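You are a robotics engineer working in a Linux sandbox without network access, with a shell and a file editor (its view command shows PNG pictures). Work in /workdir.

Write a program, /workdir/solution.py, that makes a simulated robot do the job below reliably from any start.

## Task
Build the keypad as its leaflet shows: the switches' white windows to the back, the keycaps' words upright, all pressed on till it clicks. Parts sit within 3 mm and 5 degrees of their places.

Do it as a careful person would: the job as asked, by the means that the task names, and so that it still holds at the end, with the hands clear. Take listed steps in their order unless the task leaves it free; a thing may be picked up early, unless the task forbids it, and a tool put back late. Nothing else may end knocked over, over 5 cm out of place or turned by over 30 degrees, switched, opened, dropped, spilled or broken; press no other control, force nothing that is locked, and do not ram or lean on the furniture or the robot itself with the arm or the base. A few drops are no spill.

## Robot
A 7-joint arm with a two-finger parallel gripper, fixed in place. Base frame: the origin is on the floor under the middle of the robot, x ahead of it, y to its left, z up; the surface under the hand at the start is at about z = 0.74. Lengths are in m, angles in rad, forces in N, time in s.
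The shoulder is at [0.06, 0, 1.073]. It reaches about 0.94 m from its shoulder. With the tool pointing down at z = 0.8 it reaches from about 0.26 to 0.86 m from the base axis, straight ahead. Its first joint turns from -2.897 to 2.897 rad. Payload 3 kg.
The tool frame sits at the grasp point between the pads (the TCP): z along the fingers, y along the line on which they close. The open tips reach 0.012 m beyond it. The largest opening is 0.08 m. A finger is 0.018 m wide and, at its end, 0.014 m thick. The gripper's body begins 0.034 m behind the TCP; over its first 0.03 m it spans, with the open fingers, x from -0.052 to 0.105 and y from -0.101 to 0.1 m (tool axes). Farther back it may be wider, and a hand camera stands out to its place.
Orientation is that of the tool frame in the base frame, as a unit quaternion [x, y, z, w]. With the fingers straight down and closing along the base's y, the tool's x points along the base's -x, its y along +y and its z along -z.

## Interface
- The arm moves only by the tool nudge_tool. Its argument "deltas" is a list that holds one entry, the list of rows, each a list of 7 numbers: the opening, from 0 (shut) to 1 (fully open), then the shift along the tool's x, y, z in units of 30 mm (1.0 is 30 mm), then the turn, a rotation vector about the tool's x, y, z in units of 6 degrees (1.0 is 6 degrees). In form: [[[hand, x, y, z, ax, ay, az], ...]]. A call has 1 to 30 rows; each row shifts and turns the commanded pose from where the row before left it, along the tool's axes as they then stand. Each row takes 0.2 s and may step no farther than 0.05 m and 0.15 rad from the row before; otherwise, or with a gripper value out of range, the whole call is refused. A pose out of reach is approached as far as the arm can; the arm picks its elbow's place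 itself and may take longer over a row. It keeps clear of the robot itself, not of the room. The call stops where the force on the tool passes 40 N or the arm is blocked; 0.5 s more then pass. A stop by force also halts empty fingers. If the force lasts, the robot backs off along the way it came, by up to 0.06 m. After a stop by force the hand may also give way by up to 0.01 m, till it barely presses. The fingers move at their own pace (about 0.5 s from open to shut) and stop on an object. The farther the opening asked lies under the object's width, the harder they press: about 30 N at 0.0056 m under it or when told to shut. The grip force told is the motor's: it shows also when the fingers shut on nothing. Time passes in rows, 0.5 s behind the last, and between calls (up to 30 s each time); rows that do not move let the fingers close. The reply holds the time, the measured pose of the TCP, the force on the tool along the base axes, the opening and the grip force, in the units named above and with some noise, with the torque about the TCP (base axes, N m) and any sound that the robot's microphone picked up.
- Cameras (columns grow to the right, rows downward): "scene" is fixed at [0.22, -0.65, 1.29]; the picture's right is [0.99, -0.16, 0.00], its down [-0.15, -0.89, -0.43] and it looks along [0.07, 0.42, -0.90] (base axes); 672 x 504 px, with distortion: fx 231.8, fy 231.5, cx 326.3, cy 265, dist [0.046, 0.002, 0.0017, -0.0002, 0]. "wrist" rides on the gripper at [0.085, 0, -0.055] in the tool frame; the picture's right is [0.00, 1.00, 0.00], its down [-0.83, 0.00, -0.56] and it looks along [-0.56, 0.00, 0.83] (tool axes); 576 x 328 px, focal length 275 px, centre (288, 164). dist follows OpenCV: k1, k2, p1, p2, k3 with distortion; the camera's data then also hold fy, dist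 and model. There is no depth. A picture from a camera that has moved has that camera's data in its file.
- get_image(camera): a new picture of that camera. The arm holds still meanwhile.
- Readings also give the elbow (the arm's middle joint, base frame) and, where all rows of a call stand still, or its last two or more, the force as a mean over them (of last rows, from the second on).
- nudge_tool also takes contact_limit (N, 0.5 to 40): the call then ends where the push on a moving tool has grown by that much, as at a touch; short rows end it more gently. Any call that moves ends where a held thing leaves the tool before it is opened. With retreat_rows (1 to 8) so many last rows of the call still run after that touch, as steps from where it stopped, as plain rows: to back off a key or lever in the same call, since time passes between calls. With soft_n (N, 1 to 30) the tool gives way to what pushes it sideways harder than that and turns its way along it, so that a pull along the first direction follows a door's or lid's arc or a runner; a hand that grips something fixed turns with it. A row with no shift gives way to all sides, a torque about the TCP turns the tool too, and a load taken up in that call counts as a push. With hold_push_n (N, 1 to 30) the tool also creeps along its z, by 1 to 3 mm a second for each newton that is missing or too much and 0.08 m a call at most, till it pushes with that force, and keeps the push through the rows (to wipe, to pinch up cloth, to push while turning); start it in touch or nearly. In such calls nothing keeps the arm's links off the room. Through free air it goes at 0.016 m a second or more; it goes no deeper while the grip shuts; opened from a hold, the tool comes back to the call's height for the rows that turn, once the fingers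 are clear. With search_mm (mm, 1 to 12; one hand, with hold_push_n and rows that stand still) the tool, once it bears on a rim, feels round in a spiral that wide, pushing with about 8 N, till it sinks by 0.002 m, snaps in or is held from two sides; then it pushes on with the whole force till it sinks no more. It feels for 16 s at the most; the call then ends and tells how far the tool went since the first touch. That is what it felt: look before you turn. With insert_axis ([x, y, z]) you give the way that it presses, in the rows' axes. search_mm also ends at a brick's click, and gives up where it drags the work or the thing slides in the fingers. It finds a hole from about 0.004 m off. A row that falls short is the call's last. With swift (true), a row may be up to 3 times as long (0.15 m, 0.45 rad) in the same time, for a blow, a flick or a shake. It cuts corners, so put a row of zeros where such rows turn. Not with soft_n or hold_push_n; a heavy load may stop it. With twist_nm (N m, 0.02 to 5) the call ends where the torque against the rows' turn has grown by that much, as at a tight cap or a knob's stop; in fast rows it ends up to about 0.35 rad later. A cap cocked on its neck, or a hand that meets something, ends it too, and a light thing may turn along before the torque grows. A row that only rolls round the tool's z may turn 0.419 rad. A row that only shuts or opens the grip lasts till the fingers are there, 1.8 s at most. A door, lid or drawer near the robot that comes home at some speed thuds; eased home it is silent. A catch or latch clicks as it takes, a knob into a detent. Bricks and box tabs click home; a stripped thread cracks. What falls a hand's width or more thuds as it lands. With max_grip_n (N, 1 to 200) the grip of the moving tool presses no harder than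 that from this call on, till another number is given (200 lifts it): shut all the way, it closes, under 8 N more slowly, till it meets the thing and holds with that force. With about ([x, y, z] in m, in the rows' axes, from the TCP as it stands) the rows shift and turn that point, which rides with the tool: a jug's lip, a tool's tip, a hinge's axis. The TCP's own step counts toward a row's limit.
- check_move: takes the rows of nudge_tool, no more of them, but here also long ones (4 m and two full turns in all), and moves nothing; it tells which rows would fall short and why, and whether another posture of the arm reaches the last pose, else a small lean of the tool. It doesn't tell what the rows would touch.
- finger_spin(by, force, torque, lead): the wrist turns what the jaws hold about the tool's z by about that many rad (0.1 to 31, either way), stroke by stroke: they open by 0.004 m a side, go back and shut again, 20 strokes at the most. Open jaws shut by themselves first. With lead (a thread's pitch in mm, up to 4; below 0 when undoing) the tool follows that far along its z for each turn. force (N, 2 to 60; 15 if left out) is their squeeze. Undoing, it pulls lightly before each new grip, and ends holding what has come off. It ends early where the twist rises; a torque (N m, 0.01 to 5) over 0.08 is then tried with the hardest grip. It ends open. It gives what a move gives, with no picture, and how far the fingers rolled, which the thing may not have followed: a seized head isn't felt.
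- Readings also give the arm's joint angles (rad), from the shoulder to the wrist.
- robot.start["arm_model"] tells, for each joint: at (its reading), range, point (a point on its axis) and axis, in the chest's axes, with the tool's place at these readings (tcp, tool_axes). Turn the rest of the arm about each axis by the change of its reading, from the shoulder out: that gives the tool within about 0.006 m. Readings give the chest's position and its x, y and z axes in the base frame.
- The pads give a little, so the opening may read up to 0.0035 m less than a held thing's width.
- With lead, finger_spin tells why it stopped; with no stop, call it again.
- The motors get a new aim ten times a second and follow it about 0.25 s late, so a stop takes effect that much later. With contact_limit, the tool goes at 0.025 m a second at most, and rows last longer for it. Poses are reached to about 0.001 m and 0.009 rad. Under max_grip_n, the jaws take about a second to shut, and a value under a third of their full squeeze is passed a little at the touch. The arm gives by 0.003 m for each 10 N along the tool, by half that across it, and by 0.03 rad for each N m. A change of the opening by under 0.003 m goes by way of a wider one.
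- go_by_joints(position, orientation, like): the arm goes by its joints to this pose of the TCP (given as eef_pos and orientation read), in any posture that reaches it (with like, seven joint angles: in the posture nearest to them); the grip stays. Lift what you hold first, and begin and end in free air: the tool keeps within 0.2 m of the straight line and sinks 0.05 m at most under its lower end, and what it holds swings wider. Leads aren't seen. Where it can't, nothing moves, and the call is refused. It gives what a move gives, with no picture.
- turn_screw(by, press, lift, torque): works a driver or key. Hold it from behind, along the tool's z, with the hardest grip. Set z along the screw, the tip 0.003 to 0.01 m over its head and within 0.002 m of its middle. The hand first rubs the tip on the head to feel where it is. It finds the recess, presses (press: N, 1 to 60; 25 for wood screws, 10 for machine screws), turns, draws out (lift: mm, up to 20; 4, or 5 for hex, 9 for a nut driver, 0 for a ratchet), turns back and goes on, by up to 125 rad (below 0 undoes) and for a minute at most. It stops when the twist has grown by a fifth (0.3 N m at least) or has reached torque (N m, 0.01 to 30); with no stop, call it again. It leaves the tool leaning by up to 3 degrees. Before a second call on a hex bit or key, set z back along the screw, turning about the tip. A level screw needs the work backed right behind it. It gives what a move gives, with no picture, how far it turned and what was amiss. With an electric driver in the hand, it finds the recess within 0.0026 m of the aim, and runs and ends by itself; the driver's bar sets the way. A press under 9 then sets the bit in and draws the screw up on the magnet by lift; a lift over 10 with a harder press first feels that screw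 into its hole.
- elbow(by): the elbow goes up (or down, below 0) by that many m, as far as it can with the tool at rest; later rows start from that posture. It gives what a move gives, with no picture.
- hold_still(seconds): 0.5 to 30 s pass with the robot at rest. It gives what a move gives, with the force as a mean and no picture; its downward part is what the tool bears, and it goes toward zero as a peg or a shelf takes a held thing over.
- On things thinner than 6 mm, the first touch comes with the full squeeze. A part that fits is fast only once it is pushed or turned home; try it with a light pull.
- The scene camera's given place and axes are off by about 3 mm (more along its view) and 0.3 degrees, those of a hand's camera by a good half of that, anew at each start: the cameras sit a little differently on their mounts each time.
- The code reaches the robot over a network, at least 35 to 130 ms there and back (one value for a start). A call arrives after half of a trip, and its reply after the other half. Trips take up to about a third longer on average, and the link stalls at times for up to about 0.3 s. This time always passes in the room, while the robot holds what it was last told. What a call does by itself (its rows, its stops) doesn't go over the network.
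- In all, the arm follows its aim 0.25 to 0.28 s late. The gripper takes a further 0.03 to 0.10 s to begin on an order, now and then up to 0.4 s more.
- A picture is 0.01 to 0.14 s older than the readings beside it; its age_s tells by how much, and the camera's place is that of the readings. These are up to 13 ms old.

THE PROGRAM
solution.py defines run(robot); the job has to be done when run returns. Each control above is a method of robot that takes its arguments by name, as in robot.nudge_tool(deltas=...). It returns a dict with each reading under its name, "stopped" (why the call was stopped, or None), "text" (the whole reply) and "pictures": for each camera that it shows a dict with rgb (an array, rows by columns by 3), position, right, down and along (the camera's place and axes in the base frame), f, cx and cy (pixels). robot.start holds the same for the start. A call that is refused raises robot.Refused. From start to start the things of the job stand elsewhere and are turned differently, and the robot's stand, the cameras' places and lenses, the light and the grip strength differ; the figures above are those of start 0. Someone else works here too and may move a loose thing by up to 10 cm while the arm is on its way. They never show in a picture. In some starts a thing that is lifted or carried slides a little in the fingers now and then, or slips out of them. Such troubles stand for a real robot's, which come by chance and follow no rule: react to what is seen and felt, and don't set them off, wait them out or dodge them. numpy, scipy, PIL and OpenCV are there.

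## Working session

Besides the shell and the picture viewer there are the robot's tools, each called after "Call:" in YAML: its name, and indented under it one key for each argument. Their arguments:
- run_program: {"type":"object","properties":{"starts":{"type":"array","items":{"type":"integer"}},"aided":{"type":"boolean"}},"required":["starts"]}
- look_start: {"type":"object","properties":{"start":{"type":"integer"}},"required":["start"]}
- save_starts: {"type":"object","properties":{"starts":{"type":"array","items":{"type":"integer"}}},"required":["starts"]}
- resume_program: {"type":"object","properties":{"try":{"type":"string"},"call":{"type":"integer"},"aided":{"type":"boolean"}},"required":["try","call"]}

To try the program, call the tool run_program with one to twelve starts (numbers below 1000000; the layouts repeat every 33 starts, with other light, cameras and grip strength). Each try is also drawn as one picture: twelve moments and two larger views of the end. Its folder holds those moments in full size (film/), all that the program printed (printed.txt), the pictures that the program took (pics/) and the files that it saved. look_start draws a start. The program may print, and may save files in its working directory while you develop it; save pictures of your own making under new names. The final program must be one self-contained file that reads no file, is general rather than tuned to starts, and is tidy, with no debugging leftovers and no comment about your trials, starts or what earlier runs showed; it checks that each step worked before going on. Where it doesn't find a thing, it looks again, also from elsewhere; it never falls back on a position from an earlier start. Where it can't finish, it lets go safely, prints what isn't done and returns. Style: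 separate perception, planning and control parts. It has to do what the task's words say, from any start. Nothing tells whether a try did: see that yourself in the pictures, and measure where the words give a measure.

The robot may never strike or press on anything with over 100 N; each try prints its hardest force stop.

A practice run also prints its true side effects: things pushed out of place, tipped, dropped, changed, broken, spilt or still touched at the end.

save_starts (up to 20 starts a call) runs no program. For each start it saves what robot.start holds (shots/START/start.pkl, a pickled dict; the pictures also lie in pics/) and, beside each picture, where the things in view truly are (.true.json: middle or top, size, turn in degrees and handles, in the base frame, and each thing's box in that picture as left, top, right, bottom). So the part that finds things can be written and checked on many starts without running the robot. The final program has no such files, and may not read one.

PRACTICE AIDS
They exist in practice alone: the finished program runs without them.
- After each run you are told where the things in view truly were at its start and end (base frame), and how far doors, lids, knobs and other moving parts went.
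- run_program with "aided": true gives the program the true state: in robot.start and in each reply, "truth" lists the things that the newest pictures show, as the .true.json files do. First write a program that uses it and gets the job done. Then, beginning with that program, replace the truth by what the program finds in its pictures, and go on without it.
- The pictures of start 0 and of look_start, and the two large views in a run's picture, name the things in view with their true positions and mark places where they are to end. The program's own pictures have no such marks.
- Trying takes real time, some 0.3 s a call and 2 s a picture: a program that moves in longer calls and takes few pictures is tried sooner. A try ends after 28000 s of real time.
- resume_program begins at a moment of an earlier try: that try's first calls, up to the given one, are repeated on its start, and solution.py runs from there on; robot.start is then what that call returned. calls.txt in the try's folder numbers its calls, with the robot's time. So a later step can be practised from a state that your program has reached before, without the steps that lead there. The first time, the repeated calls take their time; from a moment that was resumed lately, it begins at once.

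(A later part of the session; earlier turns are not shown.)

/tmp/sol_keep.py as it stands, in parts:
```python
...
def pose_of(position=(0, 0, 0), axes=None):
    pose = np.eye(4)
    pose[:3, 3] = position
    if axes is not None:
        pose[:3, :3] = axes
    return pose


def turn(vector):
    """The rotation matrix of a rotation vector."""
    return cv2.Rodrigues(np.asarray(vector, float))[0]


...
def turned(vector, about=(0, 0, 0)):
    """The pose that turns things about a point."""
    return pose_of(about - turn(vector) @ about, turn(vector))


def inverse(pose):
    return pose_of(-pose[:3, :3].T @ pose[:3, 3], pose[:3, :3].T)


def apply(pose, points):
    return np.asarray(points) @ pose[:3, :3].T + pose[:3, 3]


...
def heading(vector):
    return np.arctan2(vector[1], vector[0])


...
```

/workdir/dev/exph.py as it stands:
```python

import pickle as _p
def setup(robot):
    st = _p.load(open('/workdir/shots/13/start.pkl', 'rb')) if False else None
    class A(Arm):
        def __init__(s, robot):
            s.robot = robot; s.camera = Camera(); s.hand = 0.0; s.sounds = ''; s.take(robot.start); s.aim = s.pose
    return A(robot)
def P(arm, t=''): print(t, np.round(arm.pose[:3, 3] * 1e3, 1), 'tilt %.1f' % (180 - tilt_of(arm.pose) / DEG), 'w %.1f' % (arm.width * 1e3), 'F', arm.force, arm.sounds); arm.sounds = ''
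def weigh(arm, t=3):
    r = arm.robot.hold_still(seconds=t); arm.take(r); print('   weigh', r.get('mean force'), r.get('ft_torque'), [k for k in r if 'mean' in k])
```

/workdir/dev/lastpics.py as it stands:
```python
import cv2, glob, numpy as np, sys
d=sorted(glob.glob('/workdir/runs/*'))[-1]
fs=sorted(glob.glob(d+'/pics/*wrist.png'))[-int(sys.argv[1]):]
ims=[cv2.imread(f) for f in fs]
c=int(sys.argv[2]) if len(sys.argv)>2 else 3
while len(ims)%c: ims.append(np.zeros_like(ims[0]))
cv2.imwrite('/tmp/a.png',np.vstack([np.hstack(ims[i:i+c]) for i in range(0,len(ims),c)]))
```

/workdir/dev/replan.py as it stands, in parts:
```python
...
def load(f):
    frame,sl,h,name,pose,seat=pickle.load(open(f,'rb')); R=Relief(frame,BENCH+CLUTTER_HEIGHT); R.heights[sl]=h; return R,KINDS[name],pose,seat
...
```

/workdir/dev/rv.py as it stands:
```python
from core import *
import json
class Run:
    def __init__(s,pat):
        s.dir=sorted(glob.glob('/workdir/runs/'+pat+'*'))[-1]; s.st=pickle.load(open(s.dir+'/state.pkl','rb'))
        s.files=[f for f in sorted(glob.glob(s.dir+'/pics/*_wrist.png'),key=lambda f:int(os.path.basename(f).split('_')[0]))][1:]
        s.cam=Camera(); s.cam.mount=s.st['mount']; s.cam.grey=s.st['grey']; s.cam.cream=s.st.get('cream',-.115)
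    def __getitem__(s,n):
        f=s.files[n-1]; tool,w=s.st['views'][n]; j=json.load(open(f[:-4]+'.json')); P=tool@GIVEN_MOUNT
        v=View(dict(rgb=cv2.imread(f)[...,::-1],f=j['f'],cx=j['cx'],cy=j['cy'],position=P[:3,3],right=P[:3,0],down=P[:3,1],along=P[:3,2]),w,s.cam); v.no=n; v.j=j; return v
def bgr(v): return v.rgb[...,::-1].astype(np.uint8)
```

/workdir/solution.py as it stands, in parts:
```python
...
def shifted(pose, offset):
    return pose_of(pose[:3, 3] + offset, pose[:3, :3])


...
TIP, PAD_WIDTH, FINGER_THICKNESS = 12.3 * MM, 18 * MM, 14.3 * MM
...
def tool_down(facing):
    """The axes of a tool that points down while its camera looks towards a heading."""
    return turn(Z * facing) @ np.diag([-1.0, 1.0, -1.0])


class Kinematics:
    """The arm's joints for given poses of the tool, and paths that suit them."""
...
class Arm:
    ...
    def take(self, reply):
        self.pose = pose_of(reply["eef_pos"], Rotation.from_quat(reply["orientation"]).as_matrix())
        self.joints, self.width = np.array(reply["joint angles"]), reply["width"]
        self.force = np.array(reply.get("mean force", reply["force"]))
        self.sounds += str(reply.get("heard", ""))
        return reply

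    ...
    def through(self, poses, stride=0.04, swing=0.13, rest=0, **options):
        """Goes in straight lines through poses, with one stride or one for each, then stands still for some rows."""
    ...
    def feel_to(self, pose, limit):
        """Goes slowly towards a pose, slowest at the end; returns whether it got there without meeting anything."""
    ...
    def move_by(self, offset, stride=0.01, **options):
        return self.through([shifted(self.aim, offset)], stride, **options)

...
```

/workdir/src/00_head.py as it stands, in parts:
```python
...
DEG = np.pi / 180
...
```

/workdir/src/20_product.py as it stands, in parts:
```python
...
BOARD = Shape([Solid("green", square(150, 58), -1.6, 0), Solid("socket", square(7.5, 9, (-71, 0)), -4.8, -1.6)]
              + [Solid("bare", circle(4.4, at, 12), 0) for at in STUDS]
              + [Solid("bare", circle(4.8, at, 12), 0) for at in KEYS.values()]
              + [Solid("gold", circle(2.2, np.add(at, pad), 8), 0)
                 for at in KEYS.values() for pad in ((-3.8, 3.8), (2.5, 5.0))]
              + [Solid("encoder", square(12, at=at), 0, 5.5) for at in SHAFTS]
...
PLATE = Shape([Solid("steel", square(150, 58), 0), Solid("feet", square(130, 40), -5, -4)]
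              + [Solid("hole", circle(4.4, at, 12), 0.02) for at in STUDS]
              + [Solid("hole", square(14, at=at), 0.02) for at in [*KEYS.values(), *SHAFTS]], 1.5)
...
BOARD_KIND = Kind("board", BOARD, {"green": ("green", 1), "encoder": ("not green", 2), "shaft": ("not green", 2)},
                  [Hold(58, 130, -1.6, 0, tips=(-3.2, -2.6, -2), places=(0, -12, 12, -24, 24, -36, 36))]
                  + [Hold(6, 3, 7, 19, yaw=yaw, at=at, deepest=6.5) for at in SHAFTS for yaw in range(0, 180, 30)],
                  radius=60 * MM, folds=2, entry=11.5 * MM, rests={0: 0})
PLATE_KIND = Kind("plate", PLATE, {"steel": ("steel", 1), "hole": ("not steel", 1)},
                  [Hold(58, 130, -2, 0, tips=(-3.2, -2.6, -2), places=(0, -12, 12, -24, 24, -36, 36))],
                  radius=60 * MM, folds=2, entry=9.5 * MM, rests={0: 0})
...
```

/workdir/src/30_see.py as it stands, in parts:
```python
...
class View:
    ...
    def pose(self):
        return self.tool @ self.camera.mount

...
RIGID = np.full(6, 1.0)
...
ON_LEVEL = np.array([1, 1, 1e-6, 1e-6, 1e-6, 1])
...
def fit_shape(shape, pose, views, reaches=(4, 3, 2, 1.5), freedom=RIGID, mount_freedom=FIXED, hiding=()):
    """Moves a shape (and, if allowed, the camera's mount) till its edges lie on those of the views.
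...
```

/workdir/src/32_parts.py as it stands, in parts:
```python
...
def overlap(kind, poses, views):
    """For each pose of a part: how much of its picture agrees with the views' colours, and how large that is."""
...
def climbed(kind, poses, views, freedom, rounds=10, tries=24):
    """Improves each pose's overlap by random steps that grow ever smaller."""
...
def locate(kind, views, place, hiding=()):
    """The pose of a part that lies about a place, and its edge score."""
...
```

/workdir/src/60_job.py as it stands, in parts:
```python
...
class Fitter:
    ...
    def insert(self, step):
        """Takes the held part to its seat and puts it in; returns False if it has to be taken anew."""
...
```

```bash
cd /workdir/dev && cat > /tmp/t2.py <<'EOF'
import sys; sys.path.insert(0,'/workdir/dev')
from rv import *
np.set_printoptions(suppress=True, precision=1)
def P(x,y,z,yaw): return pose_of((x/1e3,y/1e3,z/1e3),turn(Z*yaw*DEG))
ims=[]
for pat,ns,at in [('039_start79',(15,16),(753.1,-159.5,760)),('039_start79',(18,19),(403.6,45.9,749)),('039_start79',(21,22),(538.2,-95.2,757)),('039_start79',(24,25),(448,-389.2,757)),('039_start79',(27,28),(447.3,-395.6,751)),('039_start81',(16,17),(722.3,-184.7,760)),('039_start81',(19,20),(415.9,42.8,746)),('039_start78',(16,17),(774.6,-85.4,759)),('039_start78',(22,23),(400,-275.8,747))]:
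    R=Run(pat); vs=[R[n] for n in ns]
    b=locate(BOARD_KIND,vs,np.array(at)/1e3)
    best=None
    for dx in (-30,-60,-85):
      for dy in (-25,0,25):
        for a in range(0,360,20):
            p=b.pose@P(dx,dy,-2,a)
            if best is None: best=[]
            best.append(p)
    poses=np.array(best)
    for v in vs: pass
    sc=overlap(PLATE_KIND,poses,vs)[0]
    fits=[]
    for i in np.argsort(-sc)[:14]:
        p,_=climbed(PLATE_KIND,poses[i:i+1],vs,ON_LEVEL)
        fits.append(fit_shape(PLATE,p[0],vs,(10,6,4,3,2,1.5),RIGID,hiding=[(BOARD,b.pose)]))
    f=max(fits,key=lambda f:f.score)
    rel=inverse(f.pose)@b.pose
    print(pat,ns,'score %.2f %.2f'%(b.score,f.score),'socket in plate',apply(rel,(-.071,0,-.0016))*1e3,'yaw %.1f'%(heading(rel[:3,0])/DEG),'board z axis',rel[:3,2]*57.3)
EOF
python /tmp/t2.py
```

```text
039_start79 (15, 16) score 0.60 0.18 socket in plate [ 29.8 -34.    1.8] yaw -53.9 board z axis [ 4.7 -0.3 57.1]
039_start79 (18, 19) score 0.59 0.80 socket in plate [18.8 26.4 -1.6] yaw -151.9 board z axis [ 1.4  2.5 57.2]
039_start79 (21, 22) score 0.59 0.77 socket in plate [18.7 28.9 -2. ] yaw -150.8 board z axis [ 1.4  4.7 57.1]
039_start79 (24, 25) score 0.66 0.74 socket in plate [18.  31.5 -1.6] yaw -148.8 board z axis [ 0.7  6.1 57. ]
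039_start79 (27, 28) score 0.66 0.83 socket in plate [18.3 32.5 -2. ] yaw -148.7 board z axis [ 0.6  7.9 56.7]
039_start81 (16, 17) score 0.79 0.22 socket in plate [ -1.6 -44.4   5.4] yaw -74.5 board z axis [ 1.8  2.4 57.2]
039_start81 (19, 20) score 0.78 0.94 socket in plate [-29.5  36.5   4. ] yaw -103.9 board z axis [ 0.1 -3.6 57.2]
039_start78 (16, 17) score 0.58 0.20 socket in plate [-35.8  19.6  10.3] yaw 96.4 board z axis [ 2.7 -2.7 57.2]
039_start78 (22, 23) score 0.65 0.82 socket in plate [15.9 14.2 -2.1] yaw -174.4 board z axis [ 1.2  1.2 57.3]
```

```bash
cd /workdir && cat > dev/exp1.py <<'EOF'
def run(robot):
    arm = setup(robot); P(arm)
    R = arm.pose[:3, :3]
    D = tool_down(0)
    if D[0, 0] > 0: D = tool_down(np.pi)
    K = Kinematics(dict(robot.start, arm_model=_p.load(open('/workdir/shots/12/start.pkl', 'rb'))['arm_model'])) if False else None
    yaw = turn(Z * -75 * DEG)
    def at(pitch, h): return pose_of((0.40, -0.33, h), yaw @ turn(Y * -pitch * DEG) @ D)
    arm.through([pose_of(arm.pose[:3, 3] + (0, 0, 0.1), R), pose_of((0.42, -0.1, 0.92), R)], 0.02, rest=2); P(arm)
    arm.through([at(0, 0.92), at(68, 0.92)], 0.02, rest=2); P(arm); print(arm.joints)
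    robot.get_image(camera='wrist')
    arm.feel_to(shifted(arm.aim, -0.08 * Z), 2); P(arm, 'touch')
    d = arm.aim[:3, 0]
    for k in range(40):
        arm.move_by(0.001 * d, rest=3); P(arm, 'push')
        if k % 13 == 5: robot.get_image(camera='wrist')
        if np.linalg.norm(arm.force) > 30: break
    robot.get_image(camera='wrist')
    arm.move_by(0.03 * Z); robot.get_image(camera='wrist'); weigh(arm, 10)
EOF
cat src/*.py dev/exph.py dev/exp1.py > solution.py
```

```text
(no output)
```

Call:
resume_program:
  try: "039_start78"
  call: 69

```text
start 78: the program ran to its end; ended at 249 s after 52 calls; force stops 0; side effects: kp board is still touched; kp plate is still touched; picture: runs/045_start78/film.png
truly, at the start (base frame, m): keypad board middle [0.774, -0.085, 0.766], turned 91.0 degrees; switch plate middle [0.763, -0.139, 0.754], turned -94.0 degrees; key switch middle [0.433, 0.031, 0.749], turned 53.0 degrees; red keycap middle [0.45, -0.182, 0.745], turned -134.0 degrees; key switch middle [0.447, -0.035, 0.749], turned -30.0 degrees; green keycap middle [0.76, -0.302, 0.745], turned 88.0 degrees; key switch middle [0.715, -0.388, 0.749], turned 62.0 degrees; yellow keycap middle [0.769, -0.36, 0.745], turned 118.0 degrees; key switch middle [0.691, 0.161, 0.749], turned -146.0 degrees; blue keycap middle [0.493, -0.188, 0.745], turned 130.0 degrees; key switch middle [0.558, -0.321, 0.755], turned 78.0 degrees; white keycap middle [0.443, -0.374, 0.745], turned -134.0 degrees; key switch middle [0.604, -0.037, 0.748], turned 90.0 degrees; purple keycap middle [0.686, -0.351, 0.749], turned -95.0 degrees; key switch middle [0.773, 0.085, 0.749], turned -60.0 degrees; orange keycap middle [0.582, -0.268, 0.745],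 turned -136.0 degrees
truly, at the end (base frame, m): keypad board middle [0.403, -0.324, 0.866], turned -74.0 degrees; switch plate middle [0.406, -0.292, 0.82], turned 99.0 degrees; key switch middle [0.433, 0.031, 0.749], turned 53.0 degrees; key switch middle [0.447, -0.035, 0.749], turned -30.0 degrees; green keycap middle [0.76, -0.302, 0.745], turned 88.0 degrees; key switch middle [0.715, -0.388, 0.749], turned 62.0 degrees; yellow keycap middle [0.769, -0.36, 0.745], turned 118.0 degrees; key switch middle [0.691, 0.161, 0.749], turned -146.0 degrees; blue keycap middle [0.493, -0.188, 0.745], turned 130.0 degrees; key switch middle [0.558, -0.321, 0.755], turned 78.0 degrees; white keycap middle [0.443, -0.374, 0.745], turned -134.0 degrees; key switch middle [0.604, -0.037, 0.748], turned 90.0 degrees; purple keycap middle [0.686, -0.351, 0.749], turned -95.0 degrees; key switch middle [0.773, 0.085, 0.749], turned -60.0 degrees; orange keycap middle [0.582, -0.268, 0.745], turned -136.0 degrees; knurled knob middle [0.717, -0.278, 0.748], turned 109.0 degrees
ush [ 400.4 -328.1  862.8] tilt 68.2 w 57.1 F [ 1.15 -2.64  9.09] 
push [ 401.2 -328.3  861.7] tilt 68.3 w 57.1 F [ 0.37 -3.67 10.78] 
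push [ 400.2 -327.2  861.4] tilt 68.3 w 57.1 F [ 1.17 -3.41  9.76] 
push [ 400.8 -327.6  860.6] tilt 68.3 w 57.1 F [ 0.78 -3.91 10.56] 
push [ 401.1 -328.   859.5] tilt 68.4 w 57.1 F [ 0.85 -4.75 11.57] 
push [ 400.9 -326.6  857.5] tilt 67.6 w 57.1 F [ 0.6  -4.77 10.44] 
push [ 401.1 -326.1  857.1] tilt 67.7 w 57.1 F [ 0.73 -3.95  9.99] 
push [ 401.1 -326.1  856.6] tilt 67.6 w 57.1 F [ 0.81 -3.79  8.49] 
push [ 401.8 -326.4  855.9] tilt 67.7 w 57.1 F [ 0.26 -4.42  9.68] 
push [ 401.8 -326.3  855.8] tilt 67.7 w 57.1 F [ 0.3 -4.7  9.6] 
push [ 401.4 -323.7  853.8] tilt 67.5 w 57.1 F [ 0.28 -1.54  4.6 ] 
push [ 401.4 -323.8  853.4] tilt 67.6 w 57.1 F [ 0.77 -2.48  5.64] 
push [ 401.8 -323.2  852.5] tilt 67.4 w 56.9 F [ 0.48 -1.18  2.89] 
push [ 402.  -323.9  851.6] tilt 67.5 w 56.7 F [ 0.38 -1.98  3.74] 
push [ 401.4 -322.4  850.7] tilt 67.4 w 56.8 F [ 0.46 -1.15  2.98] 
push [ 402.  -321.9  849.5] tilt 67.4 w 56.8 F [ 0.25 -1.19  2.77] 
push [ 401.6 -321.7  848.6] tilt 66.8 w 56.8 F [-0.08 -0.33  0.81] 
push [ 401.7 -322.1  848.1] tilt 66.8 w 56.8 F [ 0.49 -0.89  2.18] 
push [ 402.1 -322.2  847.9] tilt 66.8 w 56.8 F [ 0.36 -1.31  2.58] 
push [ 401.3 -321.1  846.5] tilt 66.8 w 56.8 F [ 0.58 -0.11  1.01] 
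push [ 401.  -320.3  845.7] tilt 66.9 w 56.8 F [ 0.45 -0.77  1.31] 
push [ 401.  -320.3  845.7] tilt 66.9 w 56.8 F [ 0.3 -1.4  1. ] 
push [ 401.7 -319.9  844.8] tilt 66.8 w 56.8 F [-0.3  -0.92  1.61] 
push [ 401.7 -319.9  844.7] tilt 66.9 w 56.8 F [ 0.17 -0.64  1.19] 
push [ 401.4 -318.6  844. ] tilt 66.9 w 56.8 F [ 0.18 -0.41  0.64] 
push [ 401.2 -318.9  843.1] tilt 66.8 w 56.8 F [ 0.02 -0.53  0.71] 
push [ 400.7 -317.9  841.9] tilt 66.4 w 56.8 F [ 0.39  0.06 -0.91] 
push [ 400.4 -317.4  840.8] tilt 66.4 w 56.8 F [0.09 0.18 0.17] 
push [ 400.6 -317.5  840.1] tilt 66.4 w 56.8 F [ 0.38 -0.66  0.95] 
push [ 400.6 -317.5  839.1] tilt 66.4 w 56.8 F [-0.08 -0.35  0.61] 
push [ 400.6 -317.5  839.1] tilt 66.4 w 56.8 F [ 0.  -0.2 -0.5] 
push [ 400.1 -316.5  839. ] tilt 66.4 w 56.8 F [-0.05  0.   -0.06] 
push [ 401.2 -316.2  837.8] tilt 66.3 w 56.8 F [ 0.34 -0.26  0.04] 
push [ 401.2 -316.2  837.1] tilt 66.3 w 56.8 F [ 0.26 -0.42  0.61] 
push [ 401.2 -316.1  837.1] tilt 66.3 w 56.8 F [ 0.07 -0.57  0.18] 
push [ 401.2 -316.1  837. ] tilt 66.3 w 56.8 F [ 0.   -0.12  0.25] 
   weigh [0.02, -0.04, -0.7] [-0.01, 0.02, -0.01] ['mean force']
```

```bash
cd /workdir && python dev/lastpics.py 6
```

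```text
(no output)
```

View /tmp/a.png

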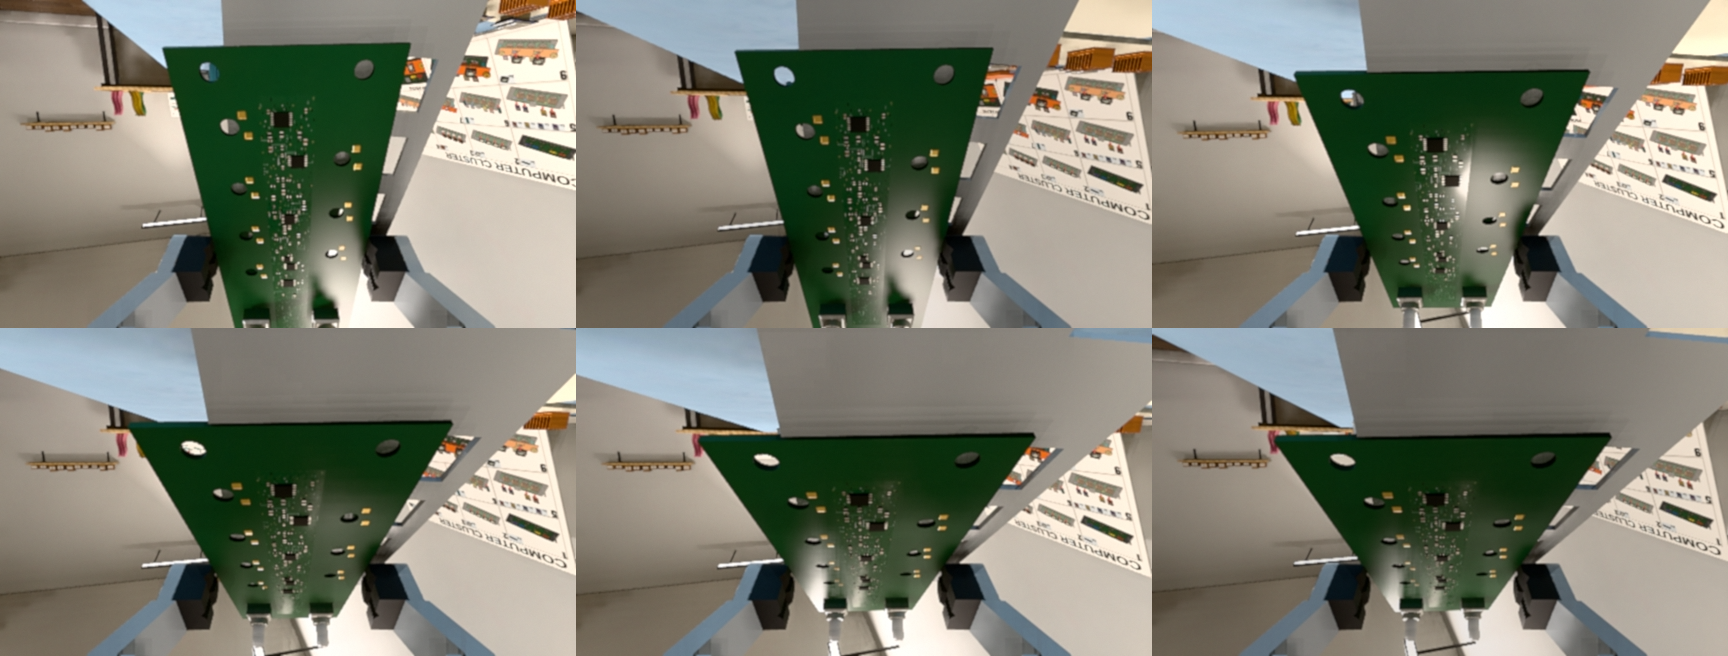

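```bash
cd /workdir/dev && grep -E "seen board|let go|MISHAP|picked" ../runs/036_start79/log.txt | cut -c1-150 | head -40; grep -E "seen board" ../runs/039_start78/log.txt | cut -c1-120 | head -30
```

```text
[  34   59s p16]   seen board [15, 16] [ 753.  -159.5  760.1] yaw 116.0 tilt 3.4 edge 0.60 ov 0.95  belief 1.77
[  41   78s p17]   picked w 56.8 off [0.21 0.   1.19]
[  44   86s p18] MISHAP there is no free place for the board [0.4337, -0.241, 0.8832] w 0.0568 q [-0.236, 0.049, -0.332, 2.583, 0.024, 0.513, 0.984]
[  45   87s p18] MISHAP there is no free place for the board [0.4337, -0.241, 0.8832] w 0.0568 q [-0.236, 0.049, -0.332, 2.583, 0.024, 0.513, 0.984]
[  49  101s p18]   let go [ 434.9 -241.1  763.3] yaw 89.8 tilt 179.7 F [ 0.6 -1.1 -0.6]
[  71  138s p28]   seen board [27, 28] [ 434.3 -206.2  756.3] yaw -90.8 tilt 4.0 edge 0.63 ov 0.85  belief 1.90
[  81  163s p29]   picked w 7.7 off [-0.43  0.   -0.52]
[  84  171s p29]   let go [411.3  94.9 769.5] yaw -29.9 tilt 174.2 F [ 0.   0.6 -1.2]
[  91  185s p31]   seen board [30, 31] [422.2 144.2 749.5] yaw -92.0 tilt 4.2 edge 0.55 ov 0.53  belief 1.51
[  96  201s p32] MISHAP the fingers met something beside the board [0.4198, 0.1202, 0.7595] w 0.0649 q [0.262, 0.347, -0.051, 2.707, -0.675, 0.066, -0
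[ 118  244s p42]   seen board [41, 42] [422.1 144.8 749.4] yaw -91.3 tilt 4.8 edge 0.60 ov 0.43  belief 1.76
[ 124  262s p43]   picked w 56.9 off [-0.42  0.   -0.69]
[ 144  289s p44]   let go [ 559.8 -241.8  772.6] yaw -90.1 tilt 179.5 F [-0.76  1.    7.41]
[ 152  300s p47] MISHAP the board does not show in its seat [0.5912, -0.205, 0.8325] w 0.0801 q [-0.18, 0.45, -0.183, 2.145, 0.159, 0.557, -0.476]
[ 180  344s p59]   seen board [57, 58, 59] [ 561.1 -205.7  768.5] yaw -90.8 tilt 5.6 edge 0.57 ov 0.87  belief 1.60
[ 189  361s p60]   picked w 56.8 off [0.05 0.   0.46]
[ 191  364s p61] MISHAP the keypad is no longer where it was [0.4357, -0.2042, 0.8816] w 0.0568 q [0.068, 0.012, -0.564, 2.637, 0.01, 0.497, 1.073]
[ 195  374s p61]   let go [454.7 124.1 758.6] yaw 89.9 tilt 179.8 F [ 0.6  0.8 -0.4]
[ 219  418s p71]   seen board [70, 71] [454.5 124.3 750.2] yaw -90.1 tilt 6.4 edge 0.57 ov 0.64  belief 1.59
[ 228  438s p72]   picked w 57.2 off [0.67 0.   0.43]
[ 252  470s p73]   let go [ 559.8 -242.2  773.5] yaw -89.7 tilt 179.4 F [ 0.5  -0.76  6.78]
[ 260  481s p76] MISHAP the board does not show in its seat [0.591, -0.2051, 0.8318] w 0.0798 q [-0.305, 0.443, -0.061, 2.149, 0.058, 0.55, -0.405]
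[ 285  518s p87]   seen board [86, 87] [ 559.3 -205.4  767.2] yaw -89.8 tilt 2.8 edge 0.30 ov 0.89  belief 0.25
[ 287  524s p88]   seen board [86, 87, 88] [ 559.5 -205.8  768.5] yaw -89.9 tilt 5.6 edge 0.50 ov 0.87  belief 1.27
[ 296  542s p89]   picked w 56.8 off [0.92 0.   1.15]
[ 312  565s p90]   let go [ 560.3 -205.7  771.3] yaw 89.8 tilt 177.7 F [-2.12  0.71  7.44]
[ 394  744s p128] MISHAP no plate is to be seen [0.0084, 0.1958, 0.9904] w 0.0801 q [2.002, -0.777, -0.185, 2.918, -0.099, 1.412, -3.04]
[ 459  876s p158] MISHAP no plate is to be seen [0.6391, -0.1225, 0.8909] w 0.0801 q [-0.08, 0.377, -0.131, 2.063, 0.073, 0.705, 1.56]
[ 516 1011s p184] MISHAP there is no free way for the arm [0.0077, 0.1958, 0.9879] w 0.0801 q [2.007, -0.77, -0.187, 2.922, -0.101, 1.405, -3.035]
[ 596 1193s p220] MISHAP no plate is to be seen [-0.1223, -0.1188, 0.9816] w 0.0801 q [-1.868, -0.871, -0.726, 2.873, -0.417, 1.457, -2.702]
[ 664 1328s p250] MISHAP no plate is to be seen [0.6391, -0.1233, 0.8909] w 0.0801 q [-0.326, 0.379, 0.119, 2.059, -0.065, 0.71, 1.651]
[ 725 1469s p275] MISHAP the arm fell short [-0.035, 0.2024, 0.9753] w 0.0801 q [2.389, -0.721, -0.412, 2.899, -0.22, 1.326, -2.889]
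[ 727 1472s p275] MISHAP there is no free way for the arm [-0.0355, 0.2028, 1.0009] w 0.0801 q [2.386, -0.766, -0.386, 2.857, -0.202, 1.412, -2.885]
[ 729 1475s p275] MISHAP there is no free way for the arm [-0.0352, 0.2026, 1.0245] w 0.0801 q [2.384, -0.798, -0.365, 2.813, -0.187, 1.489, -2.883]
[ 731 1478s p275] MISHAP there is no free way for the arm [-0.0362, 0.2034, 1.0501] w 0.0801 q [2.384, -0.819, -0.342, 2.759, -0.169, 1.562, -2.882]
[ 733 1481s p275] MISHAP there is no free way for the arm [-0.0361, 0.2038, 1.0741] w 0.0801 q [2.384, -0.834, -0.325, 2.709, -0.154, 1.63, -2.882]
[  37   70s p17]   seen board [16, 17] [774.6 -85.4 759.1] yaw 90.6 tilt 0.9 edge 0.58 ov 0.78  belief 1.64
[  59  134s p20]   seen board [19, 20] [427.6 120.1 747.4] yaw -90.8 tilt 0.6 edge 0.49 ov 0.73  belief 1.21
[  81  192s p23]   seen board [22, 23] [ 399.9 -275.8  747.4] yaw -0.3 tilt 1.5 edge 0.65 ov 0.92  belief 2.02
[ 108  248s p34]   seen board [33, 34] [ 400.  -275.8  747.8] yaw -0.4 tilt 1.6 edge 0.61 ov 0.93  belief 1.80
[ 130  315s p37]   seen board [36, 37] [396.  140.5 747.6] yaw -150.9 tilt 1.3 edge 0.61 ov 0.92  belief 1.81
[ 148  369s p40]   seen board [39, 40] [ 457.7 -286.7  755.8] yaw -135.7 tilt 10.6 edge 0.62 ov 0.49  belief 1.84
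[ 172  439s p43]   seen board [42, 43] [ 454.  -289.6  749.6] yaw 117.5 tilt 5.0 edge 0.66 ov 0.93  belief 2.03
[ 195  503s p46]   seen board [45, 46] [ 430.3 -264.3  753.3] yaw 163.6 tilt 8.2 edge 0.64 ov 0.86  belief 1.94
[ 216  566s p49]   seen board [48, 49] [ 349.1 -400.3  747.9] yaw -90.5 tilt 1.5 edge 0.66 ov 0.83  belief 2.04
[ 255  653s p60]   seen board [59, 60] [ 364.5 -108.8  747.5] yaw -90.4 tilt 1.5 edge 0.56 ov 0.95  belief 1.56
[ 280  730s p63]   seen board [62, 63] [410.2 141.  748.3] yaw -150.6 tilt 1.4 edge 0.56 ov 0.92  belief 1.56
[ 305  800s p66]   seen board [65, 66] [ 400.2 -276.   747.5] yaw -0.8 tilt 1.7 edge 0.66 ov 0.94  belief 2.06
[ 327  864s p69]   seen board [68, 69] [ 452.1 -241.8  753.7] yaw 149.4 tilt 8.5 edge 0.64 ov 0.62  belief 1.94
[ 360  934s p79]   seen board [77, 78, 79] [ 451.7 -227.9  749.3] yaw 155.3 tilt 7.5 edge 0.66 ov 0.15  belief 0.83
[ 363  947s p80]   seen board [77, 78, 79, 80] [ 451.6 -227.3  750.5] yaw 155.2 tilt 7.1 edge 0.62 ov 0.19  belief 0.96
[ 365  958s p81]   seen board [77, 78, 79, 80, 81] [ 451.6 -227.3  750.5] yaw 155.2 tilt 7.1 edge 0.63 ov 0.19  belief 0
[ 385 1014s p84]   seen board [83, 84] [472.7  96.5 749. ] yaw -174.2 tilt 4.8 edge 0.63 ov 0.68  belief 1.88
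[ 409 1082s p87]   seen board [86, 87] [401.1 147.6 747.8] yaw -136.0 tilt 1.4 edge 0.59 ov 0.88  belief 1.72
[ 434 1154s p90]   seen board [89, 90] [ 382.3 -295.7  747.7] yaw 14.3 tilt 1.4 edge 0.63 ov 0.91  belief 1.88
[ 454 1214s p93]   seen board [92, 93] [ 463.8 -271.3  749. ] yaw 101.6 tilt 2.4 edge 0.63 ov 0.96  belief 1.92
[ 489 1285s p104]   seen board [103, 104] [ 461.2 -269.2  748.6] yaw 102.2 tilt 2.5 edge 0.66 ov 0.94  belief 2.05
[ 527 1369s p114]   seen board [112, 113, 114] [ 484.7 -180.2  757.1] yaw 112.3 tilt 3.9 edge 0.56 ov 0.48  belief 1.55
[ 547 1427s p117]   seen board [116, 117] [448.5 138.6 748.1] yaw -90.3 tilt 1.3 edge 0.54 ov 0.72  belief 1.47
[ 568 1493s p120]   seen board [119, 120] [ 332.2 -272.2  748.5] yaw 149.4 tilt 1.4 edge 0.60 ov 0.90  belief 1.77
[ 602 1566s p131]   seen board [130, 131] [ 336.9 -274.7  747.6] yaw 158.3 tilt 1.0 edge 0.65 ov 0.87  belief 1.98
[ 626 1640s p134]   seen board [133, 134] [414.7 147.6 748.2] yaw -135.7 tilt 1.6 edge 0.60 ov 0.91  belief 1.74
[ 669 1750s p145]   seen board [144, 145] [364.8 130.1 747.9] yaw -75.4 tilt 1.4 edge 0.61 ov 0.68  belief 1.80
[ 707 1834s p156]   seen board [155, 156] [365.5 127.  747.9] yaw -75.2 tilt 1.5 edge 0.59 ov 0.71  belief 1.70
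[ 744 1923s p167]   seen board [166, 167] [406.6  -3.  751.1] yaw -63.1 tilt 10.8 edge 0.55 ov 0.84  belief 1.48
```

```bash
cd /workdir/dev && cat > /tmp/t2.py <<'EOF'
import sys,re; sys.path.insert(0,'/workdir/dev')
from rv import *
np.set_printoptions(suppress=True, precision=1)
def P(x,y,z,yaw): return pose_of((x/1e3,y/1e3,z/1e3),turn(Z*yaw*DEG))
for pat,rel0,n in [('039_start79',(18.8,26.4,-151.9),5),('036_start79',(18.8,24,-152),7),('039_start78',(15.9,14.2,-174.4),30),('039_start81',(-29.5,31,-103.9),2)]:
    R=Run(pat); print(pat)
    lines=[l for l in open(R.dir+'/log.txt') if 'seen board' in l][:n]
    if n==30: lines=lines[::4]+lines[-1:]
    for l in lines:
        ns=eval(re.search(r'board (\[.*?\])',l).group(1)); at=np.array(re.findall(r'\[ *([-\d. ]+)\] yaw',l)[0].split(),float)
        vs=[R[k] for k in ns]
        b=locate(BOARD_KIND,vs,at/1e3)
        fits=[]
        for dy in (-6,-3,0,3,6):
            rel=P(rel0[0],rel0[1]+dy,-1.6,rel0[2])@P(71,0,1.6,0)@turned(-Y*3*DEG,(-.075,0,0))
            fits.append(fit_shape(PLATE,b.pose@inverse(rel),vs,(8,6,4,3,2,1.5),RIGID,hiding=[(BOARD,b.pose)]))
        f=max(fits,key=lambda f:f.score)
        rel=inverse(f.pose)@b.pose
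        print(l[:16],'score %.2f %.2f'%(b.score,f.score),'socket in plate',apply(rel,(-.071,0,-.0016))*1e3,'yaw %.1f'%(heading(rel[:3,0])/DEG),'board z axis',rel[:3,2]*57.3)
EOF
python /tmp/t2.py
```

```text
039_start79
[  34   61s p16] score 0.60 0.77 socket in plate [18.9 24.8 -1.9] yaw -153.2 board z axis [ 1.5  3.5 57.2]
[  55  126s p19] score 0.59 0.80 socket in plate [18.8 26.4 -1.6] yaw -151.9 board z axis [ 1.4  2.5 57.2]
[  73  177s p22] score 0.59 0.77 socket in plate [18.7 28.9 -2. ] yaw -150.8 board z axis [ 1.4  4.7 57.1]
[  98  246s p25] score 0.66 0.74 socket in plate [18.  31.5 -1.6] yaw -148.8 board z axis [ 0.7  6.1 57. ]
[ 117  295s p28] score 0.66 0.83 socket in plate [18.3 32.5 -2. ] yaw -148.7 board z axis [ 0.6  7.9 56.7]
036_start79
[  34   59s p16] score 0.60 0.77 socket in plate [18.8 24.8 -1.8] yaw -153.2 board z axis [ 1.5  3.7 57.2]
[  71  138s p28] score 0.63 0.82 socket in plate [18.2 26.5 -0.9] yaw -152.2 board z axis [ 0.7  2.7 57.2]
[  91  185s p31] score 0.55 0.80 socket in plate [18.7 27.2 -1.4] yaw -151.6 board z axis [ 1.   3.2 57.2]
[ 118  244s p42] score 0.60 0.81 socket in plate [18.7 27.7 -1.7] yaw -151.6 board z axis [ 1.1  3.9 57.2]
[ 180  344s p59] score 0.56 0.71 socket in plate [18.6 30.4 -1.2] yaw -150.0 board z axis [ 0.7  4.9 57.1]
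[ 219  418s p71] score 0.57 0.81 socket in plate [18.5 31.5 -1.8] yaw -149.0 board z axis [ 0.6  5.5 57. ]
[ 285  518s p87] score 0.63 0.71 socket in plate [18.7 32.4 -1.4] yaw -149.0 board z axis [ 1.3  5.9 57. ]
039_start78
[  37   70s p17] score 0.58 0.72 socket in plate [15.9 13.9 -0.4] yaw -174.7 board z axis [ 1.3  0.7 57.3]
[ 130  315s p37] score 0.61 0.84 socket in plate [16.  13.5 -1.6] yaw -174.4 board z axis [ 1.3 -0.8 57.3]
[ 216  566s p49] score 0.66 0.83 socket in plate [17.1 15.6 -0.7] yaw -171.0 board z axis [ 1.   0.7 57.3]
[ 327  864s p69] score 0.64 0.81 socket in plate [17.5 15.1 -1.3] yaw -170.6 board z axis [ 1.3 -1.3 57.3]
[ 385 1014s p84] score 0.63 0.72 socket in plate [17.6 15.  -2.2] yaw -170.8 board z axis [ 0.7  0.2 57.3]
[ 489 1285s p104 score 0.66 0.77 socket in plate [17.2 15.5 -1.6] yaw -170.6 board z axis [ 1.3  0.8 57.3]
[ 602 1566s p131 score 0.65 0.86 socket in plate [17.  15.1 -0.8] yaw -169.5 board z axis [ 1.4 -0.9 57.3]
[ 744 1923s p167 score 0.55 0.84 socket in plate [16.7 15.3 -0.8] yaw -170.0 board z axis [ 1.1  1.  57.3]
[ 744 1923s p167 score 0.55 0.84 socket in plate [16.7 15.3 -0.8] yaw -170.0 board z axis [ 1.1  1.  57.3]
039_start81
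[  36   69s p17] score 0.79 0.87 socket in plate [-30.7  31.5  -0.8] yaw -97.9 board z axis [ 0.7  5.3 57. ]
[  60  142s p20] score 0.78 0.94 socket in plate [-29.5  36.5   4. ] yaw -103.9 board z axis [ 0.1 -3.6 57.2]
```

```bash
cd /workdir && cat > dev/exp1.py <<'EOF'
def run(robot):
    arm = setup(robot)
    R = arm.pose[:3, :3]
    D = tool_down(0)
    if D[0, 0] > 0: D = tool_down(np.pi)
    yaw = turn(Z * -75 * DEG)
    def at(pitch, h): return pose_of((0.40, -0.33, h), yaw @ turn(Y * -pitch * DEG) @ D)
    arm.through([pose_of(arm.pose[:3, 3] + (0, 0, 0.1), R), pose_of((0.42, -0.1, 0.92), R)], 0.02, rest=2)
    arm.through([at(0, 0.92), at(86, 0.90)], 0.02, rest=2); P(arm)
    robot.get_image(camera='wrist')
    arm.feel_to(shifted(arm.aim, -0.08 * Z), 2); P(arm, 'touch')
    d = arm.aim[:3, 0]
    for want in (10, 18, 26):
        for k in range(4):
            for j in range(12):
                if np.linalg.norm(arm.force) > want: break
                arm.move_by(0.0006 * d, rest=3)
            P(arm, 'push')
            arm.take(robot.hold_still(seconds=15)); P(arm, '   held')
        robot.get_image(camera='wrist')
    arm.move_by(0.03 * Z); robot.get_image(camera='wrist'); weigh(arm, 10)
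EOF
cat src/*.py dev/exph.py dev/exp1.py > solution.py
```

```text
(no output)
```

Call:
resume_program:
  try: "039_start78"
  call: 69

```text
start 78: the program ran to its end; ended at 593 s after 167 calls; force stops 0; side effects: kp board is still touched; kp plate is still touched; picture: runs/046_start78/film.png
truly, at the start (base frame, m): keypad board middle [0.774, -0.085, 0.766], turned 91.0 degrees; switch plate middle [0.763, -0.139, 0.754], turned -94.0 degrees; key switch middle [0.433, 0.031, 0.749], turned 53.0 degrees; red keycap middle [0.45, -0.182, 0.745], turned -134.0 degrees; key switch middle [0.447, -0.035, 0.749], turned -30.0 degrees; green keycap middle [0.76, -0.302, 0.745], turned 88.0 degrees; key switch middle [0.715, -0.388, 0.749], turned 62.0 degrees; yellow keycap middle [0.769, -0.36, 0.745], turned 118.0 degrees; key switch middle [0.691, 0.161, 0.749], turned -146.0 degrees; blue keycap middle [0.493, -0.188, 0.745], turned 130.0 degrees; key switch middle [0.558, -0.321, 0.755], turned 78.0 degrees; white keycap middle [0.443, -0.374, 0.745], turned -134.0 degrees; key switch middle [0.604, -0.037, 0.748], turned 90.0 degrees; purple keycap middle [0.686, -0.351, 0.749], turned -95.0 degrees; key switch middle [0.773, 0.085, 0.749], turned -60.0 degrees; orange keycap middle [0.582, -0.268, 0.745], turned -136.0 degrees
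truly, at the end (base frame, m): keypad board middle [0.403, -0.315, 0.865], turned -72.0 degrees; switch plate middle [0.404, -0.282, 0.821], turned 99.0 degrees; key switch middle [0.433, 0.031, 0.749], turned 53.0 degrees; key switch middle [0.447, -0.035, 0.749], turned -30.0 degrees; green keycap middle [0.76, -0.302, 0.745], turned 88.0 degrees; key switch middle [0.715, -0.388, 0.749], turned 62.0 degrees; yellow keycap middle [0.769, -0.36, 0.745], turned 118.0 degrees; key switch middle [0.691, 0.161, 0.749], turned -146.0 degrees; blue keycap middle [0.493, -0.188, 0.745], turned 130.0 degrees; key switch middle [0.558, -0.321, 0.755], turned 78.0 degrees; white keycap middle [0.443, -0.374, 0.745], turned -134.0 degrees; key switch middle [0.604, -0.037, 0.748], turned 90.0 degrees; purple keycap middle [0.686, -0.351, 0.749], turned -95.0 degrees; key switch middle [0.773, 0.085, 0.749], turned -60.0 degrees; orange keycap middle [0.582, -0.268, 0.745], turned -136.0 degrees; knurled knob middle [0.717, -0.278, 0.748], turned 109.0 degrees
 [ 401.7 -329.4  903.6] tilt 74.3 w 57.0 F [ 0.4 -0.1 -1. ] 
touch [ 403.1 -330.   892. ] tilt 73.4 w 56.7 F [-0.5  0.2 -0.9] 
push [ 403.9 -327.8  886.5] tilt 72.8 w 56.7 F [ 0.18 -0.04 -0.77] 
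   held [ 403.9 -327.8  886.5] tilt 72.8 w 56.7 F [ 0.   -0.03 -0.77] 
push [ 404.1 -325.8  881.7] tilt 72.2 w 56.7 F [ 0.16  0.17 -0.83] 
   held [ 404.1 -325.8  881.7] tilt 72.2 w 56.7 F [ 0.04  0.11 -0.76] 
push [ 403.  -323.5  877.1] tilt 71.7 w 56.7 F [ 0.09  0.31 -0.78] 
   held [ 403.  -323.5  877.1] tilt 71.7 w 56.7 F [ 0.   -0.04 -0.64] 
push [ 402.8 -321.5  873.9] tilt 71.7 w 56.7 F [-0.08  0.05 -0.41] 
   held [ 402.8 -321.5  873.9] tilt 71.7 w 56.7 F [ 0.05  0.03 -0.81] 
push [ 402.7 -321.1  866.8] tilt 71.1 w 56.7 F [-0.34 -0.13 -0.78] 
   held [ 402.7 -321.1  866.8] tilt 71.1 w 56.7 F [ 0.04  0.02 -0.66] 
push [ 403.9 -319.1  864.7] tilt 71.4 w 56.7 F [ 0.79 -2.44  9.58] 
   held [ 403.7 -318.4  863. ] tilt 70.9 w 56.7 F [ 0.43 -1.3   6.86] 
push [ 403.2 -316.9  860.8] tilt 70.6 w 56.7 F [ 0.9  -2.21  6.37] 
   held [ 403.3 -316.1  858.8] tilt 70.3 w 56.7 F [ 0.36 -1.34  5.06] 
push [ 403.8 -316.4  855.9] tilt 70.6 w 56.7 F [ 0.9  -4.88 10.4 ] 
   held [ 403.2 -314.6  853.5] tilt 70.2 w 56.7 F [ 0.5  -2.44  5.84] 
push [ 402.7 -312.8  848.9] tilt 69.7 w 57.1 F [ 0.56 -1.02  2.34] 
   held [ 402.7 -312.5  848.5] tilt 69.7 w 57.1 F [ 0.07 -0.38  0.67] 
push [ 402.1 -309.1  843.4] tilt 69.3 w 57.1 F [-0.02 -0.1  -0.21] 
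   held [ 402.1 -309.1  843.4] tilt 69.3 w 57.1 F [-0.01  0.05 -0.39] 
push [ 401.2 -307.8  838.1] tilt 68.9 w 57.1 F [-0.28 -0.15  0.  ] 
   held [ 401.2 -307.8  838.1] tilt 68.9 w 57.1 F [-0.01 -0.02 -0.34] 
push [ 401.4 -306.1  833.9] tilt 68.9 w 57.1 F [ 0.21 -0.55  0.59] 
   held [ 401.3 -306.1  833.6] tilt 68.6 w 57.1 F [ 0.05 -0.03 -0.41] 
   weigh [0.02, -0.15, -0.73] [0.02, 0.02, 0.02] ['mean force']
```

```bash
cd /workdir && python dev/lastpics.py 5
```

```text
(no output)
```

View /tmp/a.png

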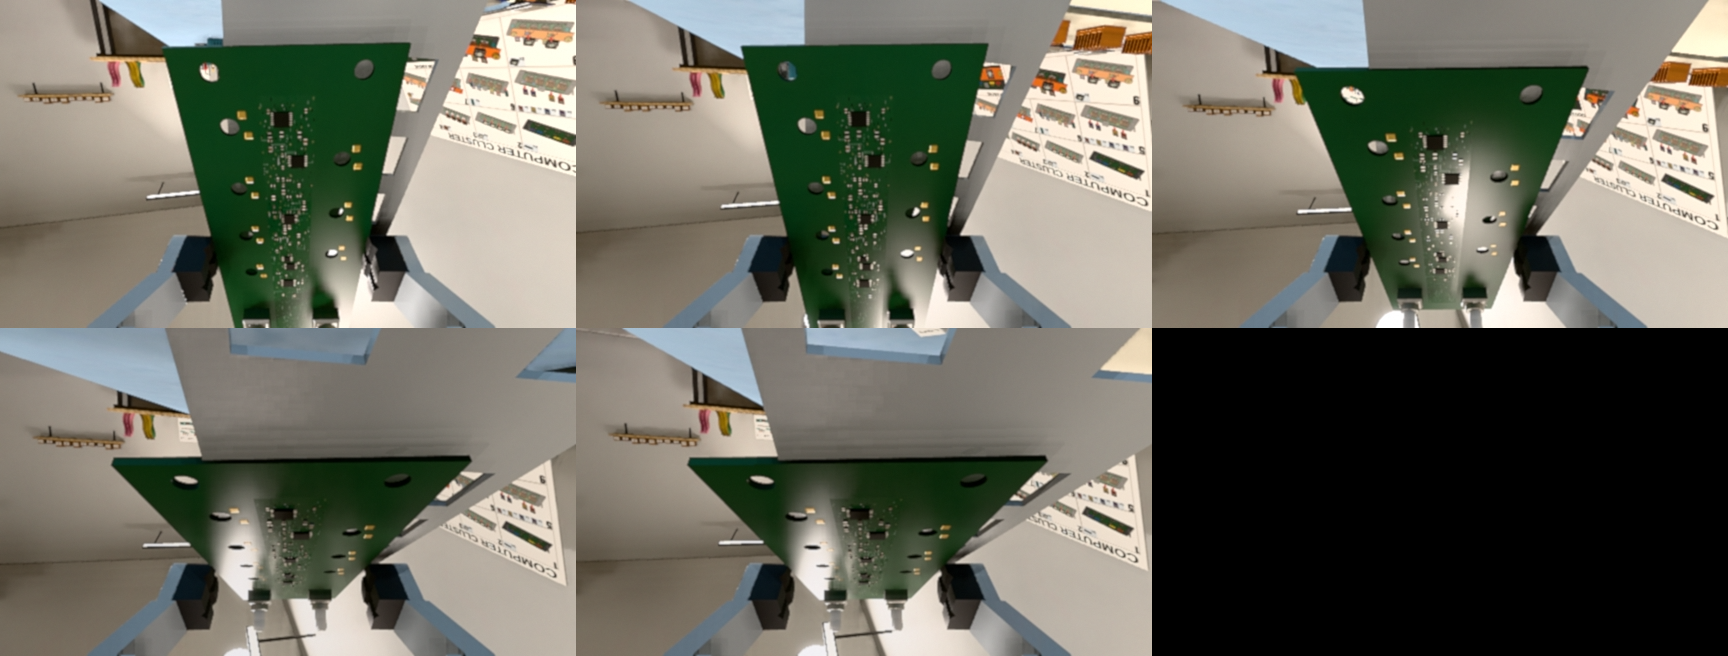

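```bash
cd /workdir && cat > dev/exp1.py <<'EOF'
MODE = 'still'
def run(robot):
    arm = setup(robot); P(arm)
    top = arm.aim
    for k in range(24):
        if MODE == 'still':
            arm.take(robot.hold_still(seconds=20))
        else:
            low = shifted(top, -0.026 * Z)
            arm.through([low] + [low @ turned(X * a * DEG, (0, 0, TIP)) for a in (4, -4, 4, -4, 4, -4, 0)] + [top], 0.004, 0.02, rest=2)
            arm.take(robot.hold_still(seconds=10))
        print('%.2f' % -arm.force[2], end=' ')
        if k % 3 == 0: robot.get_image(camera='wrist')
        if -arm.force[2] < 0.5: break
    robot.get_image(camera='wrist')
EOF
cat src/*.py dev/exph.py dev/exp1.py > solution.py
```

```text
(no output)
```

Call:
resume_program:
  try: "039_start79"
  call: 42

```text
start 79: the program ran to its end; ended at 584 s after 33 calls; force stops 0; side effects: kp board is still touched; picture: runs/047_start79/film.png
truly, at the start (base frame, m): keypad board middle [0.753, -0.159, 0.768], turned 116.0 degrees; switch plate middle [0.759, -0.204, 0.754], turned -90.0 degrees; key switch middle [0.681, -0.359, 0.755], turned 96.0 degrees; red keycap middle [0.747, -0.391, 0.745], turned 117.0 degrees; key switch middle [0.502, -0.096, 0.749], turned 105.0 degrees; green keycap middle [0.618, -0.399, 0.751], turned -33.0 degrees; key switch middle [0.442, -0.113, 0.749], turned 160.0 degrees; yellow keycap middle [0.45, -0.26, 0.745], turned -162.0 degrees; key switch middle [0.671, -0.083, 0.748], turned 33.0 degrees; blue keycap middle [0.528, -0.444, 0.75], turned -154.0 degrees; key switch middle [0.715, -0.031, 0.755], turned -93.0 degrees; white keycap middle [0.478, -0.159, 0.745], turned 89.0 degrees; key switch middle [0.647, 0.101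, 0.749], turned 57.0 degrees; purple keycap middle [0.352, -0.367, 0.745], turned -172.0 degrees; key switch middle [0.6, 0.152, 0.749], turned 14.0 degrees; orange keycap middle [0.401, -0.227, 0.745], turned 110.0 degrees
truly, at the end (base frame, m): keypad board middle [0.754, -0.159, 0.794], turned 116.0 degrees; switch plate middle [0.754, -0.201, 0.779], turned -95.0 degrees; key switch middle [0.681, -0.359, 0.755], turned 96.0 degrees; red keycap middle [0.747, -0.391, 0.745], turned 117.0 degrees; key switch middle [0.502, -0.096, 0.749], turned 105.0 degrees; green keycap middle [0.618, -0.399, 0.751], turned -33.0 degrees; key switch middle [0.442, -0.113, 0.749], turned 160.0 degrees; yellow keycap middle [0.45, -0.26, 0.745], turned -162.0 degrees; key switch middle [0.671, -0.083, 0.748], turned 33.0 degrees; blue keycap middle [0.528, -0.444, 0.75], turned -154.0 degrees; white keycap middle [0.478, -0.159, 0.745], turned 89.0 degrees; purple keycap middle [0.352, -0.367, 0.745], turned -172.0 degrees; orange keycap middle [0.401, -0.227, 0.745], turned 110.0 degrees; knurled knob middle [0.482, -0.362, 0.748], turned -89.0 degrees; knurled knob middle [0.573, -0.392, 0.754], turned 136.0 degrees; plate rest middle [0.715, -0.205, 0.747], turned -90.0 degrees
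 [ 738.5 -127.3  796. ] tilt 3.3 w 56.9 F [ 0.02 -0.02 -0.75] 
0.73 0.68 0.74 0.69 0.69 0.70 0.63 0.70 0.77 0.70 0.75 0.76 0.68 0.68 0.69 0.68 0.70 0.68 0.72 0.75 0.74 0.72 0.73 0.73
```

```bash
cd /workdir && sed -i "s/^MODE = 'still'/MODE = 'rock'/" dev/exp1.py && cat src/*.py dev/exph.py dev/exp1.py > solution.py
```

```text
(no output)
```

Call:
resume_program:
  try: "039_start79"
  call: 42

```text
start 79: the program ran to its end; ended at 654 s after 81 calls; force stops 0; side effects: kp board is still touched; picture: runs/048_start79/film.png
truly, at the start (base frame, m): keypad board middle [0.753, -0.159, 0.768], turned 116.0 degrees; switch plate middle [0.759, -0.204, 0.754], turned -90.0 degrees; key switch middle [0.681, -0.359, 0.755], turned 96.0 degrees; red keycap middle [0.747, -0.391, 0.745], turned 117.0 degrees; key switch middle [0.502, -0.096, 0.749], turned 105.0 degrees; green keycap middle [0.618, -0.399, 0.751], turned -33.0 degrees; key switch middle [0.442, -0.113, 0.749], turned 160.0 degrees; yellow keycap middle [0.45, -0.26, 0.745], turned -162.0 degrees; key switch middle [0.671, -0.083, 0.748], turned 33.0 degrees; blue keycap middle [0.528, -0.444, 0.75], turned -154.0 degrees; key switch middle [0.715, -0.031, 0.755], turned -93.0 degrees; white keycap middle [0.478, -0.159, 0.745], turned 89.0 degrees; key switch middle [0.647, 0.101, 0.749], turned 57.0 degrees; purple keycap middle [0.352, -0.367, 0.745], turned -172.0 degrees; key switch middle [0.6, 0.152, 0.749], turned 14.0 degrees; orange keycap middle [0.401, -0.227, 0.745], turned 110.0 degrees
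truly, at the end (base frame, m): keypad board middle [0.753, -0.157, 0.796], turned 116.0 degrees; switch plate middle [0.753, -0.2, 0.782], turned -95.0 degrees; key switch middle [0.681, -0.359, 0.755], turned 96.0 degrees; red keycap middle [0.747, -0.391, 0.745], turned 117.0 degrees; key switch middle [0.502, -0.096, 0.749], turned 105.0 degrees; green keycap middle [0.618, -0.399, 0.751], turned -33.0 degrees; key switch middle [0.442, -0.113, 0.749], turned 160.0 degrees; yellow keycap middle [0.45, -0.26, 0.745], turned -162.0 degrees; key switch middle [0.671, -0.083, 0.748], turned 33.0 degrees; blue keycap middle [0.528, -0.444, 0.75], turned -154.0 degrees; key switch middle [0.715, -0.031, 0.755], turned -93.0 degrees; white keycap middle [0.478, -0.159, 0.745], turned 89.0 degrees; purple keycap middle [0.352, -0.367, 0.745], turned -172.0 degrees; orange keycap middle [0.401, -0.227, 0.745], turned 110.0 degrees; knurled knob middle [0.482, -0.362, 0.748], turned -89.0 degrees; knurled knob middle [0.573, -0.392, 0.754], turned 136.0 degrees
 [ 738.5 -127.3  796. ] tilt 3.3 w 56.9 F [ 0.02 -0.02 -0.75] 
0.69 0.67 0.64 0.69 0.77 0.73 0.75 0.75 0.66 0.72 0.77 0.71 0.62 0.73 0.75 0.72 0.69 0.67 0.74 0.65 0.73 0.78 0.67 0.78
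```

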